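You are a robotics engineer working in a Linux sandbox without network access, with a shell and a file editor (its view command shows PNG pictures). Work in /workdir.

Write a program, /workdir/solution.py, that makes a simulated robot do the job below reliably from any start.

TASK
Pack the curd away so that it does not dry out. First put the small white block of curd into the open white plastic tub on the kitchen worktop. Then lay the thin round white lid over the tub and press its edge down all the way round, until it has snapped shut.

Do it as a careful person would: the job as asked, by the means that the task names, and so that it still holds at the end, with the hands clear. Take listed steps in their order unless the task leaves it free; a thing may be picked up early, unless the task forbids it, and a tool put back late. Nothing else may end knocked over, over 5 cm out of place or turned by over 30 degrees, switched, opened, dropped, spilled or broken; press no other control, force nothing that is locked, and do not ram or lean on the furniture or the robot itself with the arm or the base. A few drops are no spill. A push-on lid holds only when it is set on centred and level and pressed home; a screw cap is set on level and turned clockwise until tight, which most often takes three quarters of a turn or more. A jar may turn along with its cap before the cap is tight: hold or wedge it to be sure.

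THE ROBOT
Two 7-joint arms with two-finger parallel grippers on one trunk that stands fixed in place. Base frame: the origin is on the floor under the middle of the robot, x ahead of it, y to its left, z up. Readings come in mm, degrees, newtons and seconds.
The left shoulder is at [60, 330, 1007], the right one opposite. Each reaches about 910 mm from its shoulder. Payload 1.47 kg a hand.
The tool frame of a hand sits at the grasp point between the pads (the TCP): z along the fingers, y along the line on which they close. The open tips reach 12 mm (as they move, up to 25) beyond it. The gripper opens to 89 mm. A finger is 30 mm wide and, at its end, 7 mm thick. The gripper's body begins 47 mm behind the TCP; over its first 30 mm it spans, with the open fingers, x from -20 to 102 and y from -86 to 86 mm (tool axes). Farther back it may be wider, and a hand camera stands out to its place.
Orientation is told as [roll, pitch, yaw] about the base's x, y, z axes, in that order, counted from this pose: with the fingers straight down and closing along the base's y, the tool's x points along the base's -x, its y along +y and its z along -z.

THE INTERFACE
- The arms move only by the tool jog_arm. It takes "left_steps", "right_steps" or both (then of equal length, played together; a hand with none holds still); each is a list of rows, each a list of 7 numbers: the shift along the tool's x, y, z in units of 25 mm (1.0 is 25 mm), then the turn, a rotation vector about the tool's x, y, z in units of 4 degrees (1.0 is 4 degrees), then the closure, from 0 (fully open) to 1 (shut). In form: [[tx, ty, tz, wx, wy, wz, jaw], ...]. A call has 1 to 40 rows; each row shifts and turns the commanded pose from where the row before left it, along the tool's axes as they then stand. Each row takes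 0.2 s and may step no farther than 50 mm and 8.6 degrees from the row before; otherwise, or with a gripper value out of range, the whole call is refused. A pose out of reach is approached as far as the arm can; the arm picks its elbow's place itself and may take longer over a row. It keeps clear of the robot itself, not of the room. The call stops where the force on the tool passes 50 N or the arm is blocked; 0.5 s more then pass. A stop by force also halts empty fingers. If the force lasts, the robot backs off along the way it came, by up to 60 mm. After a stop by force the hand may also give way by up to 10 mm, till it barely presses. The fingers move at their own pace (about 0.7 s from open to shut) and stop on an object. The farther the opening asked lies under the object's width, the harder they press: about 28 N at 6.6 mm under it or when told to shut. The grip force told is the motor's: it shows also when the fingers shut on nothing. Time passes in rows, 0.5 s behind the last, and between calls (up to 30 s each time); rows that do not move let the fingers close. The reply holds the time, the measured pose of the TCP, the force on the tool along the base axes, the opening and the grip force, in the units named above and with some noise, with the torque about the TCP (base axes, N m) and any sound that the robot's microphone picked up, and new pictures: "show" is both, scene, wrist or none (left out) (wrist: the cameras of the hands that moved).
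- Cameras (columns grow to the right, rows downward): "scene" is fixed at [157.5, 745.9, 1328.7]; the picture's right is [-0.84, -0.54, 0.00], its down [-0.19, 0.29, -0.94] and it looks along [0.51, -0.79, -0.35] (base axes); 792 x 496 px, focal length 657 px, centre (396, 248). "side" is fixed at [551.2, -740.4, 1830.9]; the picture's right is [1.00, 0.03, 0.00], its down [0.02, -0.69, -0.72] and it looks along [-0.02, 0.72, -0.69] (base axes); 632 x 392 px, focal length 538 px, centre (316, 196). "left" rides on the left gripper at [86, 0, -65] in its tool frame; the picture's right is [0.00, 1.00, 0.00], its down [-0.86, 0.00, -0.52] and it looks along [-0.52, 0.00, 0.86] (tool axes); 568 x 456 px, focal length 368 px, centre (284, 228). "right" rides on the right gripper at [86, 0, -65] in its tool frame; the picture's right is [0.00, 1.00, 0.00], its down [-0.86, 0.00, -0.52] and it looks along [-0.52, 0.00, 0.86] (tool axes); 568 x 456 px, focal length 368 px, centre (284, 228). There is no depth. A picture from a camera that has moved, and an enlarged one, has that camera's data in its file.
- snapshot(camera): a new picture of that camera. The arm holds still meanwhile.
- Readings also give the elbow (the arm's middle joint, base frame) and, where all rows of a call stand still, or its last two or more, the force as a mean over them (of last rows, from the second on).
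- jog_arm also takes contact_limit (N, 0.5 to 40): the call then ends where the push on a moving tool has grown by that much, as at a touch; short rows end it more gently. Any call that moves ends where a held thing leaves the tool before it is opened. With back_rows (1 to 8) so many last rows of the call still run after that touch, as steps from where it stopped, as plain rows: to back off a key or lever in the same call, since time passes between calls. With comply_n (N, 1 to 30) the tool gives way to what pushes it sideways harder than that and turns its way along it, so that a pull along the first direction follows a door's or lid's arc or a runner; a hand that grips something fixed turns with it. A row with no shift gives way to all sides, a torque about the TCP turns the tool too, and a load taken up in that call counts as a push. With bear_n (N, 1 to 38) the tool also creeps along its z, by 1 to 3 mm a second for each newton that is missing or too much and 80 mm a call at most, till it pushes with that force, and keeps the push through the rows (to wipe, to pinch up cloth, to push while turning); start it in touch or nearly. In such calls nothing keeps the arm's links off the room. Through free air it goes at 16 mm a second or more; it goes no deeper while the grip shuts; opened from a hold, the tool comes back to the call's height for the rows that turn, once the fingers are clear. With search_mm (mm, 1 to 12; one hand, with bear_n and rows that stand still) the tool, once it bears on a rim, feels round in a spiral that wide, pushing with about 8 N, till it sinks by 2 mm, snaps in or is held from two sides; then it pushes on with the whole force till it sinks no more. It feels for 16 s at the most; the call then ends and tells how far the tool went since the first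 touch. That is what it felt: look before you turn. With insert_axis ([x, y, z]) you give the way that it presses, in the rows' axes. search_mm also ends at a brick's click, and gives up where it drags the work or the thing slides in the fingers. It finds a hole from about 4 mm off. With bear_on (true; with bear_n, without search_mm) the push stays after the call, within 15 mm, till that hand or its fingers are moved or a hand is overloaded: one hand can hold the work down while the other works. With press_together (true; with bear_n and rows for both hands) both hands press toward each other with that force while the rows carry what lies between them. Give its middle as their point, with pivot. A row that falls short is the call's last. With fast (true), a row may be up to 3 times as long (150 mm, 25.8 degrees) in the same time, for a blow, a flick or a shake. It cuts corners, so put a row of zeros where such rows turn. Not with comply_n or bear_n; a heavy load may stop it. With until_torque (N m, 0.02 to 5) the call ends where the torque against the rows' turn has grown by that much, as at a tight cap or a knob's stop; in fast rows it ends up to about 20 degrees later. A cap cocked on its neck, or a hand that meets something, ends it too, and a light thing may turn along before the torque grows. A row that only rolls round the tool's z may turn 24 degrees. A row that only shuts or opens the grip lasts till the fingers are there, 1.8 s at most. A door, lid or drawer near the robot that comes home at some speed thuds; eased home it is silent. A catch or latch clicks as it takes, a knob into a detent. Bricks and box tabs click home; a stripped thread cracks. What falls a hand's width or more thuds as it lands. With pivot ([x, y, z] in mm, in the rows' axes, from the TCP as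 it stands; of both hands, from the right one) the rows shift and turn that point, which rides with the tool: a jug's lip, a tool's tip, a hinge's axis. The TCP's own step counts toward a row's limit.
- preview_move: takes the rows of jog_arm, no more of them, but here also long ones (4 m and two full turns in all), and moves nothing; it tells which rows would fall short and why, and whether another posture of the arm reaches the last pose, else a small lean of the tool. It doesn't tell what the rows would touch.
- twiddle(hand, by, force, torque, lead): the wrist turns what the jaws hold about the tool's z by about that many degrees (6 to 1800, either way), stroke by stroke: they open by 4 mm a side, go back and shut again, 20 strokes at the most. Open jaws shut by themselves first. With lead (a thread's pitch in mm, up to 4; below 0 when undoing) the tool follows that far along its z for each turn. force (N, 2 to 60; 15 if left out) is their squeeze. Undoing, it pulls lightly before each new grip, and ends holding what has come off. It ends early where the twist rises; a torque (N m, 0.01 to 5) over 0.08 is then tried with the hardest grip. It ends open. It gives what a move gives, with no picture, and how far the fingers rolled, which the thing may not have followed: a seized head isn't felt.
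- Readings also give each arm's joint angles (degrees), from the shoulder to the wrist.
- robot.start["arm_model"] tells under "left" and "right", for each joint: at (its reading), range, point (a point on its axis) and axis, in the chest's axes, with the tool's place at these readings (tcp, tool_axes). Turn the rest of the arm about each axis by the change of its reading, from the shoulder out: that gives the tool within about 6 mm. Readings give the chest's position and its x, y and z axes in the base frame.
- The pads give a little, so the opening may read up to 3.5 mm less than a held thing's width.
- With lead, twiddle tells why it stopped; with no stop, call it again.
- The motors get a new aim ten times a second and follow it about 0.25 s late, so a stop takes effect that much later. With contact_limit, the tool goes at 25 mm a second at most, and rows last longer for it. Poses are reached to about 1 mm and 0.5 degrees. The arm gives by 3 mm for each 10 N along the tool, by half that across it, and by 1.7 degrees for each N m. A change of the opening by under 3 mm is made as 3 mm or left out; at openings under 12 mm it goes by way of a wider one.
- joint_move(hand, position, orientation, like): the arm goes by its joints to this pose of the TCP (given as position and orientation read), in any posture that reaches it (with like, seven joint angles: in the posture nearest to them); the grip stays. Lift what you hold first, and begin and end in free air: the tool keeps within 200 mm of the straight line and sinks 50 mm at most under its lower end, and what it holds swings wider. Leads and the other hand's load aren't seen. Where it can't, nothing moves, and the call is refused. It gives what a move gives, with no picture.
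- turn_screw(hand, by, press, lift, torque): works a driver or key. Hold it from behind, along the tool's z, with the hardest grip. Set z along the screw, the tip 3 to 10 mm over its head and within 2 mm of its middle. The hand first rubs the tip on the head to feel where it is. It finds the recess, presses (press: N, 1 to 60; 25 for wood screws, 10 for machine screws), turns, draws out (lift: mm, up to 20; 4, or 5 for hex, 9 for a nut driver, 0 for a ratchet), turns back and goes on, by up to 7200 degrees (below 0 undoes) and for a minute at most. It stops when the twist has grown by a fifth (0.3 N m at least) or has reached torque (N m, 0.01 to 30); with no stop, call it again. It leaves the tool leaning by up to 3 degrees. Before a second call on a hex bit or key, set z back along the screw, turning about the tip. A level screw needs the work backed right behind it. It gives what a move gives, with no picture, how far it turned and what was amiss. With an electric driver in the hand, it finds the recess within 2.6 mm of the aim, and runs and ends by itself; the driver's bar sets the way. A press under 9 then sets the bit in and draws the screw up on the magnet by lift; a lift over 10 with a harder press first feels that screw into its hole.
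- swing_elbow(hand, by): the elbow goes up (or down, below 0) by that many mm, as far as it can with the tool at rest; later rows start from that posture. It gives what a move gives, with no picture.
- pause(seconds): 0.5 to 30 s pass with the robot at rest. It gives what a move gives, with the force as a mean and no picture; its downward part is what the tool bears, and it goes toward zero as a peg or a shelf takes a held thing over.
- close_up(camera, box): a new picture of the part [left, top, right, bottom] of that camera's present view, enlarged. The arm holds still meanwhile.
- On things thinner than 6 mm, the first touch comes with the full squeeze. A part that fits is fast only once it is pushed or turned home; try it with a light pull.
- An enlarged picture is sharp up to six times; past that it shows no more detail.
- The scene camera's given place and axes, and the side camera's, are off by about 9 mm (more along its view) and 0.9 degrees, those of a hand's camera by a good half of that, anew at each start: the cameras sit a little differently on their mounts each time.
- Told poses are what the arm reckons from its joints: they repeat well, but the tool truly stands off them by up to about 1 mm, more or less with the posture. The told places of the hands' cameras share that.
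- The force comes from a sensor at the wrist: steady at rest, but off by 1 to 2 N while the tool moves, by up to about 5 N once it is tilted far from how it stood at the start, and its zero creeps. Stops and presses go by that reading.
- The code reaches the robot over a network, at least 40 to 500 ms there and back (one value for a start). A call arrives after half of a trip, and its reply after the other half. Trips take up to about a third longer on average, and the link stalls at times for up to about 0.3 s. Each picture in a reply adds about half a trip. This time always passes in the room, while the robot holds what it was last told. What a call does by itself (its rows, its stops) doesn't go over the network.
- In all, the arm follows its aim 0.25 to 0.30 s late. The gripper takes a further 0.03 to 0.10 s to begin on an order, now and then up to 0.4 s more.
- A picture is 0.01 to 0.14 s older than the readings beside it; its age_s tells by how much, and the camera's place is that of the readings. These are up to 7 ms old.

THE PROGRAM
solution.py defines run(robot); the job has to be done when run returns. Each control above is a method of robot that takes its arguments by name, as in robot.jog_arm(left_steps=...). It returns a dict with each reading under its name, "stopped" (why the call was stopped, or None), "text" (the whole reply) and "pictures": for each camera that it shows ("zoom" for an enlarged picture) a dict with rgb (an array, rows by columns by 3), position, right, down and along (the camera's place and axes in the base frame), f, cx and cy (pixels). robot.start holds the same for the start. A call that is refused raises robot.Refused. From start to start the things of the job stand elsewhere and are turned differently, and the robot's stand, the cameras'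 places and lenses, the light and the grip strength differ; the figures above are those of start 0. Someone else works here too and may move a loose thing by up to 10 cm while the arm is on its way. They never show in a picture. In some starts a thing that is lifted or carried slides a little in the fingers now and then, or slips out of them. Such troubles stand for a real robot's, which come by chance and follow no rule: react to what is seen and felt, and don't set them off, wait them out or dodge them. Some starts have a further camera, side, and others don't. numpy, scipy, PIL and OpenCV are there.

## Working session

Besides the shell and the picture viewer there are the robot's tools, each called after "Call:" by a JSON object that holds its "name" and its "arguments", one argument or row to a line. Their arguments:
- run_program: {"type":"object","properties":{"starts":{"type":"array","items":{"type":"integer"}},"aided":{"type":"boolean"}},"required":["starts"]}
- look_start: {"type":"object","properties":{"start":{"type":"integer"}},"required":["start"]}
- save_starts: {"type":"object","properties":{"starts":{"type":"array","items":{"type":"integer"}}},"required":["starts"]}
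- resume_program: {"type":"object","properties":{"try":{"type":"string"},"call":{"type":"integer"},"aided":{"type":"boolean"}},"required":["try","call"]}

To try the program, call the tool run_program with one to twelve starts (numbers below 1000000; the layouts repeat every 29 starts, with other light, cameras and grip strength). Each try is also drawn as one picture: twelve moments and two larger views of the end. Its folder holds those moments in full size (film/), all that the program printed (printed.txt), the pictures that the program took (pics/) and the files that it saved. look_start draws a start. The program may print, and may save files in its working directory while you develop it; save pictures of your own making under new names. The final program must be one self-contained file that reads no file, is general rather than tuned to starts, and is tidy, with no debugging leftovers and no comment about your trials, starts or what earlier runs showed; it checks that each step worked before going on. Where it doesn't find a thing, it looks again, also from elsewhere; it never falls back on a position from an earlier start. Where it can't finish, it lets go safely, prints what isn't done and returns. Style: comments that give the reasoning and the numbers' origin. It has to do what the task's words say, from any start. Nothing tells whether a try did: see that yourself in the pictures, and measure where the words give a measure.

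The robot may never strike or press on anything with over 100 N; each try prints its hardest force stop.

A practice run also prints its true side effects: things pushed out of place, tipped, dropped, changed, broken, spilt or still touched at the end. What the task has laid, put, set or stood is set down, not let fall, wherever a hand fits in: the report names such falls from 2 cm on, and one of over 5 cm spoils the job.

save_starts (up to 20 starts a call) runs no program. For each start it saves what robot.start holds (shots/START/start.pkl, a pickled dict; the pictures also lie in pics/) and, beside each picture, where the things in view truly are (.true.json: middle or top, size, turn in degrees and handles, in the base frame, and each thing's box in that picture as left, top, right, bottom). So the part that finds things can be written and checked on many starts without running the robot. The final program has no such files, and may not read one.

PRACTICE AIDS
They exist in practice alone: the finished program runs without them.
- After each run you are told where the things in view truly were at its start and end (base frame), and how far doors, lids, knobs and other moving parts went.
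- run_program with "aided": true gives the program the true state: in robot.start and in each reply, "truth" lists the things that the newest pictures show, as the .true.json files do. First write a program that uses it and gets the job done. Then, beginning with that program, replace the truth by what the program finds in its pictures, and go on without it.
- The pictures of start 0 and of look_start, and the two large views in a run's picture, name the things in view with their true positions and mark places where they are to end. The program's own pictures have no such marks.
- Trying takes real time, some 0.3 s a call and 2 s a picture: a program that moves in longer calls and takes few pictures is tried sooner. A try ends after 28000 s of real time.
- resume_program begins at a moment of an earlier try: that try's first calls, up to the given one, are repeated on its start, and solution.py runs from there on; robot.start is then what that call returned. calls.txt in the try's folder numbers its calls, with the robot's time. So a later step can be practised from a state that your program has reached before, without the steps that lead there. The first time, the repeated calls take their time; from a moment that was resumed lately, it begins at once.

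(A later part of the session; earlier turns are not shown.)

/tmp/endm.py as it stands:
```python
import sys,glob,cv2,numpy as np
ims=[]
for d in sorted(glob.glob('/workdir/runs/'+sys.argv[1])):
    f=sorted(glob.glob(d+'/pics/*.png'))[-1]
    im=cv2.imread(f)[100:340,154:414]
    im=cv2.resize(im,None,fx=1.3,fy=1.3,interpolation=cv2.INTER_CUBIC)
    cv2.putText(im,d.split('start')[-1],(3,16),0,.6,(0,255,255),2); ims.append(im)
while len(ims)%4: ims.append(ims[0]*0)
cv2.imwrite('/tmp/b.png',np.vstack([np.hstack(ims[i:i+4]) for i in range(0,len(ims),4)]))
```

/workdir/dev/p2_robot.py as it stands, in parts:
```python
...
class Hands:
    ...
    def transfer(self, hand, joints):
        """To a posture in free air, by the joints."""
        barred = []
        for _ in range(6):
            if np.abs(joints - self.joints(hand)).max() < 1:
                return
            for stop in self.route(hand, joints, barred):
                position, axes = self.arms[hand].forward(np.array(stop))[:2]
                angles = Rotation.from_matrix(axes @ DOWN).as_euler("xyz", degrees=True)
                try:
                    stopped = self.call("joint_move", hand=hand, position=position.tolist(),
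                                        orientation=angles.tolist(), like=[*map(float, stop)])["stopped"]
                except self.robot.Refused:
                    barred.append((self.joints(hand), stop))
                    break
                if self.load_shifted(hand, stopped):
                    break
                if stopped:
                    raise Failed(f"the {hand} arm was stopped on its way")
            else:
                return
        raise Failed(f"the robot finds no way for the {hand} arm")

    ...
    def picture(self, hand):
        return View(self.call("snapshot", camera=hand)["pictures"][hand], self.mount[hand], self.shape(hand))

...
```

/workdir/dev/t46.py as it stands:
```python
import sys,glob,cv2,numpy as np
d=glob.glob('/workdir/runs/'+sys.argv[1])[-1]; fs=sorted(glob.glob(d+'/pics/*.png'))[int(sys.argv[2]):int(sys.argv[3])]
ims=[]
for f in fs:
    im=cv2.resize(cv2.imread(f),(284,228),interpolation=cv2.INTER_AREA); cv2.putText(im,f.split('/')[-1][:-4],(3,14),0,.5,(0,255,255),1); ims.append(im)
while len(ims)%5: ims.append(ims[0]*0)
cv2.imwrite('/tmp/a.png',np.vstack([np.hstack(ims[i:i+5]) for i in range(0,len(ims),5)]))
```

Call:
{"name": "run_program", "arguments": {
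  "starts": [3037,3038,3039,3040,3041,3042,3043,3044,3045,3046,3047,3048]
}}

```text
start 3037: the program ran to its end; ended at 463 s after 243 calls; force stops 0; side effects: none; picture: runs/084_start3037/film.png
truly, at the start (base frame, mm): curd block middle [638.0, 276.0, 850.0], turned -101.0 degrees; cream tub middle [640.0, 50.0, 891.0], turned -76.0 degrees; cream tub cap middle [630.0, -150.0, 835.0], turned 180.0 degrees
truly, at the end (base frame, mm): curd block middle [645.0, 34.0, 854.0], turned -115.0 degrees; cheese tub top [639.0, 40.0, 834.0], turned -92.0 degrees; cream tub middle [639.0, 40.0, 891.0], turned -92.0 degrees; cream tub cap middle [639.0, 40.0, 951.0], turned -178.0 degrees
truly, parts that move: stereo tuning knob turns from 0 (shut) to 270 (open) degrees: 0 at the start, 0 to 0 on the way, 0 at the end; far kitchen drawer slides from 0 (shut) to 343 (open) mm: 0 at the start, 0 to 0 on the way, 0 at the end; stereo volume knob turns from 0 (shut) to 240 (open) degrees: 0 at the start, 0 to 0 on the way, 0 at the end; stereo power knob turns from 0 (shut) to 70 (open) degrees: 0 at the start, 0 to 0 on the way, 0 at the end; far cassette flap turns from 0 (shut) to 38 (open) degrees: -0 at the start, -0 to -0 on the way, -0 at the end; near cassette flap turns from 0 (shut) to 38 (open) degrees: -0 at the start, -0 to -0 on the way, -0 at the end; middle kitchen drawer slides from 0 (shut) to 343 (open) mm: 0 at the start, 0 to 0 on the way, 0 at the end
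The curd is in the tub; the lid has snapped shut and is pressed down all the way round.

start 3038: the program ran to its end; ended at 330 s after 172 calls; force stops 0; side effects: none; picture: runs/084_start3038/film.png
truly, at the start (base frame, mm): curd block middle [604.0, 265.0, 850.0], turned -160.0 degrees; cream tub middle [677.0, 33.0, 891.0], turned 15.0 degrees
truly, at the end (base frame, mm): curd block middle [657.0, 50.0, 854.0], turned -167.0 degrees; cream tub middle [675.0, 32.0, 891.0], turned 15.0 degrees
truly, parts that move: stereo tuning knob turns from 0 (shut) to 270 (open) degrees: 0 at the start, 0 to 0 on the way, 0 at the end; stereo volume knob turns from 0 (shut) to 240 (open) degrees: 0 at the start, 0 to 0 on the way, 0 at the end; stereo power knob turns from 0 (shut) to 70 (open) degrees: 0 at the start, 0 to 0 on the way, 0 at the end; far cassette flap turns from 0 (shut) to 38 (open) degrees: -0 at the start, -0 to -0 on the way, -0 at the end; near cassette flap turns from 0 (shut) to 38 (open) degrees: -0 at the start, -0 to -0 on the way, -0 at the end; middle kitchen drawer slides from 0 (shut) to 343 (open) mm: 0 at the start, 0 to 0 on the way, 0 at the end; far kitchen drawer slides from 0 (shut) to 343 (open) mm: 0 at the start, 0 to 0 on the way, 0 at the end
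The curd is in the tub; the lid has snapped shut and is pressed down all the way round.

start 3039: the program ran to its end; ended at 325 s after 179 calls; force stops 0; side effects: none; picture: runs/084_start3039/film.png
truly, at the start (base frame, mm): curd block middle [554.0, 315.0, 850.0], turned 37.0 degrees; cream tub middle [650.0, 158.0, 891.0], turned -163.0 degrees
truly, at the end (base frame, mm): curd block middle [666.0, 153.0, 854.0], turned 22.0 degrees; cream tub middle [652.0, 155.0, 891.0], turned -163.0 degrees
truly, parts that move: far kitchen drawer slides from 0 (shut) to 343 (open) mm: 0 at the start, 0 to 0 on the way, 0 at the end; stereo tuning knob turns from 0 (shut) to 270 (open) degrees: 0 at the start, 0 to 0 on the way, 0 at the end; stereo volume knob turns from 0 (shut) to 240 (open) degrees: 0 at the start, 0 to 0 on the way, 0 at the end; far cassette flap turns from 0 (shut) to 38 (open) degrees: -0 at the start, -0 to -0 on the way, -0 at the end; stereo power knob turns from 0 (shut) to 70 (open) degrees: 0 at the start, 0 to 0 on the way, 0 at the end; near cassette flap turns from 0 (shut) to 38 (open) degrees: -0 at the start, -0 to -0 on the way, -0 at the end; middle kitchen drawer slides from 0 (shut) to 343 (open) mm: 0 at the start, 0 to 0 on the way, 0 at the end; near kitchen drawer slides from 0 (shut) to 343 (open) mm: 0 at the start, 0 to 0 on the way, 0 at the end
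Trying again: the curd is no longer where it was.
The curd is in the tub; the lid has snapped shut and is pressed down all the way round.

start 3040: the program ran to its end; ended at 400 s after 209 calls; force stops 0; side effects: none; picture: runs/084_start3040/film.png
truly, at the start (base frame, mm): curd block middle [695.0, 307.0, 850.0], turned 100.0 degrees; cheese tub top [712.0, 11.0, 834.0], turned 0.0 degrees; cream tub middle [712.0, 11.0, 891.0], turned 0.0 degrees
truly, at the end (base frame, mm): curd block middle [721.0, 8.0, 854.0], turned 59.0 degrees; cream tub middle [710.0, 8.0, 891.0], turned 1.0 degrees
truly, parts that move: far kitchen drawer slides from 0 (shut) to 343 (open) mm: 0 at the start, 0 to 0 on the way, 0 at the end; stereo tuning knob turns from 0 (shut) to 270 (open) degrees: 0 at the start, 0 to 0 on the way, 0 at the end; stereo volume knob turns from 0 (shut) to 240 (open) degrees: 0 at the start, 0 to 0 on the way, 0 at the end; stereo power knob turns from 0 (shut) to 70 (open) degrees: 0 at the start, 0 to 0 on the way, 0 at the end; far cassette flap turns from 0 (shut) to 38 (open) degrees: -0 at the start, -0 to -0 on the way, -0 at the end; near cassette flap turns from 0 (shut) to 38 (open) degrees: -0 at the start, -0 to -0 on the way, -0 at the end; middle kitchen drawer slides from 0 (shut) to 343 (open) mm: 0 at the start, 0 to 0 on the way, 0 at the end; near kitchen drawer slides from 0 (shut) to 343 (open) mm: 0 at the start, 0 to 0 on the way, 0 at the end
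The curd is in the tub; the lid has snapped shut and is pressed down all the way round.

start 3041: the program ran to its end; ended at 351 s after 177 calls; force stops 0; side effects: none; picture: runs/084_start3041/film.png
truly, at the start (base frame, mm): curd block middle [749.0, 269.0, 850.0], turned -62.0 degrees; cream tub middle [728.0, 44.0, 891.0], turned -171.0 degrees
truly, at the end (base frame, mm): curd block middle [749.0, 37.0, 854.0], turned -94.0 degrees; cream tub middle [722.0, 43.0, 891.0], turned -171.0 degrees
truly, parts that move: stereo tuning knob turns from 0 (shut) to 270 (open) degrees: 0 at the start, 0 to 0 on the way, 0 at the end; stereo volume knob turns from 0 (shut) to 240 (open) degrees: 0 at the start, 0 to 0 on the way, 0 at the end; stereo power knob turns from 0 (shut) to 70 (open) degrees: 0 at the start, 0 to 0 on the way, 0 at the end; far cassette flap turns from 0 (shut) to 38 (open) degrees: -0 at the start, -0 to -0 on the way, -0 at the end; near cassette flap turns from 0 (shut) to 38 (open) degrees: -0 at the start, -0 to -0 on the way, -0 at the end; middle kitchen drawer slides from 0 (shut) to 343 (open) mm: 0 at the start, 0 to 0 on the way, 0 at the end; far kitchen drawer slides from 0 (shut) to 343 (open) mm: 0 at the start, 0 to 0 on the way, 0 at the end; near kitchen drawer slides from 0 (shut) to 343 (open) mm: 0 at the start, 0 to 0 on the way, 0 at the end
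The curd is in the tub; the lid has snapped shut and is pressed down all the way round.

start 3042: the program ran to its end; ended at 397 s after 178 calls; force stops 0; side effects: none; picture: runs/084_start3042/film.png
truly, at the start (base frame, mm): curd block middle [628.0, 374.0, 850.0], turned 35.0 degrees; cream tub middle [641.0, 146.0, 891.0], turned 152.0 degrees; cream tub cap middle [630.0, -150.0, 835.0], turned 180.0 degrees
truly, at the end (base frame, mm): curd block middle [639.0, 157.0, 854.0], turned 46.0 degrees; cream tub middle [644.0, 141.0, 891.0], turned 152.0 degrees; cream tub cap middle [644.0, 141.0, 951.0], turned 179.0 degrees
truly, parts that move: far kitchen drawer slides from 0 (shut) to 343 (open) mm: 0 at the start, 0 to 0 on the way, 0 at the end; stereo tuning knob turns from 0 (shut) to 270 (open) degrees: 0 at the start, 0 to 0 on the way, 0 at the end; stereo volume knob turns from 0 (shut) to 240 (open) degrees: 0 at the start, 0 to 0 on the way, 0 at the end; far cassette flap turns from 0 (shut) to 38 (open) degrees: -0 at the start, -0 to -0 on the way, -0 at the end; stereo power knob turns from 0 (shut) to 70 (open) degrees: 0 at the start, 0 to 0 on the way, 0 at the end; near cassette flap turns from 0 (shut) to 38 (open) degrees: -0 at the start, -0 to -0 on the way, -0 at the end; middle kitchen drawer slides from 0 (shut) to 343 (open) mm: 0 at the start, 0 to 0 on the way, 0 at the end; near kitchen drawer slides from 0 (shut) to 343 (open) mm: 0 at the start, 0 to 0 on the way, 0 at the end
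Trying again: the curd is no longer where it was.
The curd is in the tub; the lid has snapped shut and is pressed down all the way round.

start 3043: the program ran to its end; ended at 378 s after 210 calls; force stops 0; side effects: none; picture: runs/084_start3043/film.png
truly, at the start (base frame, mm): curd block middle [699.0, 347.0, 850.0], turned -103.0 degrees; cream tub middle [670.0, 139.0, 891.0], turned 168.0 degrees
truly, at the end (base frame, mm): curd block middle [686.0, 141.0, 854.0], turned -122.0 degrees; cream tub middle [670.0, 138.0, 891.0], turned 167.0 degrees
truly, parts that move: far kitchen drawer slides from 0 (shut) to 343 (open) mm: 0 at the start, 0 to 0 on the way, 0 at the end; stereo tuning knob turns from 0 (shut) to 270 (open) degrees: 0 at the start, 0 to 0 on the way, 0 at the end; stereo volume knob turns from 0 (shut) to 240 (open) degrees: 0 at the start, 0 to 0 on the way, 0 at the end; far cassette flap turns from 0 (shut) to 38 (open) degrees: -0 at the start, -0 to -0 on the way, -0 at the end; stereo power knob turns from 0 (shut) to 70 (open) degrees: 0 at the start, 0 to 0 on the way, 0 at the end; near cassette flap turns from 0 (shut) to 38 (open) degrees: -0 at the start, -0 to -0 on the way, -0 at the end; middle kitchen drawer slides from 0 (shut) to 343 (open) mm: 0 at the start, 0 to 0 on the way, 0 at the end; near kitchen drawer slides from 0 (shut) to 343 (open) mm: 0 at the start, 0 to 0 on the way, 0 at the end
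Trying again: the curd is no longer where it was.
The curd is in the tub; the lid has snapped shut and is pressed down all the way round.

start 3044: the program ran to its end; ended at 360 s after 173 calls; force stops 0; side effects: none; picture: runs/084_start3044/film.png
truly, at the start (base frame, mm): curd block middle [742.0, 340.0, 850.0], turned -165.0 degrees; cream tub middle [664.0, 207.0, 891.0], turned -167.0 degrees
truly, at the end (base frame, mm): curd block middle [669.0, 205.0, 854.0], turned -159.0 degrees; cream tub middle [666.0, 204.0, 891.0], turned -167.0 degrees; cream tub cap middle [666.0, 204.0, 951.0], turned 178.0 degrees
truly, parts that move: far kitchen drawer slides from 0 (shut) to 343 (open) mm: 0 at the start, 0 to 0 on the way, 0 at the end; stereo tuning knob turns from 0 (shut) to 270 (open) degrees: 0 at the start, 0 to 0 on the way, 0 at the end; stereo volume knob turns from 0 (shut) to 240 (open) degrees: 0 at the start, 0 to 0 on the way, 0 at the end; far cassette flap turns from 0 (shut) to 38 (open) degrees: -0 at the start, -0 to -0 on the way, -0 at the end; stereo power knob turns from 0 (shut) to 70 (open) degrees: 0 at the start, 0 to 0 on the way, 0 at the end; near cassette flap turns from 0 (shut) to 38 (open) degrees: -0 at the start, -0 to -0 on the way, -0 at the end; middle kitchen drawer slides from 0 (shut) to 343 (open) mm: 0 at the start, 0 to 0 on the way, 0 at the end; near kitchen drawer slides from 0 (shut) to 343 (open) mm: 0 at the start, 0 to 0 on the way, 0 at the end
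Trying again: the curd is no longer where it was.
The curd is in the tub; the lid has snapped shut and is pressed down all the way round.

start 3045: the program ran to its end; ended at 397 s after 188 calls; force stops 0; side effects: none; picture: runs/084_start3045/film.png
truly, at the start (base frame, mm): curd block middle [677.0, 315.0, 850.0], turned -87.0 degrees; cream tub middle [632.0, 72.0, 891.0], turned -109.0 degrees; honey jar lid middle [610.0, 595.0, 936.0], turned -120.0 degrees; honey jar middle [610.0, 595.0, 883.0], turned -120.0 degrees
truly, at the end (base frame, mm): curd block middle [631.0, 61.0, 854.0], turned -14.0 degrees; cream tub middle [634.0, 68.0, 891.0], turned -110.0 degrees; honey jar lid middle [610.0, 595.0, 936.0], turned -120.0 degrees; honey jar middle [610.0, 595.0, 883.0], turned -120.0 degrees; cream tub cap middle [634.0, 68.0, 951.0], turned 179.0 degrees
truly, parts that move: far kitchen drawer slides from 0 (shut) to 343 (open) mm: 0 at the start, 0 to 0 on the way, 0 at the end; stereo tuning knob turns from 0 (shut) to 270 (open) degrees: 0 at the start, 0 to 0 on the way, 0 at the end; stereo volume knob turns from 0 (shut) to 240 (open) degrees: 0 at the start, 0 to 0 on the way, 0 at the end; far cassette flap turns from 0 (shut) to 38 (open) degrees: -0 at the start, -0 to -0 on the way, -0 at the end; stereo power knob turns from 0 (shut) to 70 (open) degrees: 0 at the start, 0 to 0 on the way, 0 at the end; near cassette flap turns from 0 (shut) to 38 (open) degrees: -0 at the start, -0 to -0 on the way, -0 at the end; middle kitchen drawer slides from 0 (shut) to 343 (open) mm: 0 at the start, 0 to 0 on the way, 0 at the end
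Trying again: what the left hand held slipped out.
The curd is in the tub; the lid has snapped shut and is pressed down all the way round.

start 3046: the program ran to its end; ended at 405 s after 214 calls; force stops 0; side effects: none; picture: runs/084_start3046/film.png
truly, at the start (base frame, mm): curd block middle [745.0, 194.0, 850.0], turned 2.0 degrees; cream tub middle [642.0, -3.0, 891.0], turned -147.0 degrees; cream tub cap middle [630.0, -200.0, 835.0], turned 180.0 degrees
truly, at the end (base frame, mm): curd block middle [634.0, -2.0, 854.0], turned -4.0 degrees; cream tub middle [640.0, -4.0, 891.0], turned -149.0 degrees; cream tub cap middle [640.0, -4.0, 951.0], turned -175.0 degrees
truly, parts that move: stereo tuning knob turns from 0 (shut) to 270 (open) degrees: 0 at the start, 0 to 0 on the way, 0 at the end; far kitchen drawer slides from 0 (shut) to 343 (open) mm: 0 at the start, 0 to 0 on the way, 0 at the end; stereo volume knob turns from 0 (shut) to 240 (open) degrees: 0 at the start, 0 to 0 on the way, 0 at the end; stereo power knob turns from 0 (shut) to 70 (open) degrees: 0 at the start, 0 to 0 on the way, 0 at the end; far cassette flap turns from 0 (shut) to 38 (open) degrees: -0 at the start, -0 to -0 on the way, -0 at the end; near cassette flap turns from 0 (shut) to 38 (open) degrees: -0 at the start, -0 to -0 on the way, -0 at the end; middle kitchen drawer slides from 0 (shut) to 343 (open) mm: 0 at the start, 0 to 0 on the way, 0 at the end
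Trying again: the lid does not snap.
The curd is in the tub; the lid has snapped shut and is pressed down all the way round.

start 3047: the program ran to its end; ended at 304 s after 165 calls; force stops 0; side effects: none; picture: runs/084_start3047/film.png
truly, at the start (base frame, mm): curd block middle [569.0, 349.0, 850.0], turned -48.0 degrees; cream tub middle [638.0, 61.0, 891.0], turned -174.0 degrees
truly, at the end (base frame, mm): curd block middle [647.0, 56.0, 854.0], turned -48.0 degrees; cream tub middle [641.0, 56.0, 891.0], turned -174.0 degrees; cream tub cap middle [641.0, 56.0, 951.0], turned 180.0 degrees
truly, parts that move: far kitchen drawer slides from 0 (shut) to 343 (open) mm: 0 at the start, 0 to 0 on the way, 0 at the end; stereo tuning knob turns from 0 (shut) to 270 (open) degrees: 0 at the start, 0 to 0 on the way, 0 at the end; stereo volume knob turns from 0 (shut) to 240 (open) degrees: 0 at the start, 0 to 0 on the way, 0 at the end; far cassette flap turns from 0 (shut) to 38 (open) degrees: -0 at the start, -0 to -0 on the way, -0 at the end; stereo power knob turns from 0 (shut) to 70 (open) degrees: 0 at the start, 0 to 0 on the way, 0 at the end; near cassette flap turns from 0 (shut) to 38 (open) degrees: -0 at the start, -0 to -0 on the way, -0 at the end; middle kitchen drawer slides from 0 (shut) to 343 (open) mm: 0 at the start, 0 to 0 on the way, 0 at the end
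The curd is in the tub; the lid has snapped shut and is pressed down all the way round.

start 3048: the program ran to its end; ended at 368 s after 203 calls; force stops 0; side effects: none; picture: runs/084_start3048/film.png
truly, at the start (base frame, mm): curd block middle [619.0, 267.0, 850.0], turned 180.0 degrees; cream tub middle [648.0, 125.0, 891.0], turned 33.0 degrees
truly, at the end (base frame, mm): curd block middle [643.0, 134.0, 854.0], turned -179.0 degrees; cream tub middle [647.0, 120.0, 891.0], turned 29.0 degrees; cream tub cap middle [647.0, 120.0, 951.0], turned -174.0 degrees
truly, parts that move: far kitchen drawer slides from 0 (shut) to 343 (open) mm: 0 at the start, 0 to 0 on the way, 0 at the end; stereo tuning knob turns from 0 (shut) to 270 (open) degrees: 0 at the start, 0 to 0 on the way, 0 at the end; stereo volume knob turns from 0 (shut) to 240 (open) degrees: 0 at the start, 0 to 0 on the way, 0 at the end; stereo power knob turns from 0 (shut) to 70 (open) degrees: 0 at the start, 0 to 0 on the way, 0 at the end; far cassette flap turns from 0 (shut) to 38 (open) degrees: -0 at the start, -0 to -0 on the way, -0 at the end; near cassette flap turns from 0 (shut) to 38 (open) degrees: -0 at the start, -0 to -0 on the way, -0 at the end; middle kitchen drawer slides from 0 (shut) to 343 (open) mm: 0 at the start, 0 to 0 on the way, 0 at the end
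The curd is in the tub; the lid has snapped shut and is pressed down all the way round.
```

```bash
cd /workdir/runs; python3 /tmp/endm.py '084_*'; python3 ../dev/t46.py 084_start3045 14 29; cp /tmp/a.png /tmp/c.png; python3 ../dev/t46.py 084_start3046 26 51; awk '{print $4}' 084_start3046/calls.txt | tr '\n' ' ' | sed 's/joint_move/J/g; s/jog_arm/j/g; s/snapshot/S/g; s/pause/p/g'
```

```text
J S J S J J S J S J S J S J J S J S J S J S J S S J S j J J j S j j j p p p j j p p p j j j j S j S j j j j j J j S J S J S J J S j J j p j j j J j S J S j J j p j j j J j S J J S j J j j j j j j j S j j S j j j j j J J S J S j J j p j j j J S j p j j j J S j p j j j j J S J S J j p j j j j j j J S J S j J j p j j j J S j p j j j J S j p j j j J S j p j j j J S j p j j j J S j p j j j J S j p j j j J S j p j j j J S J S J J 
```

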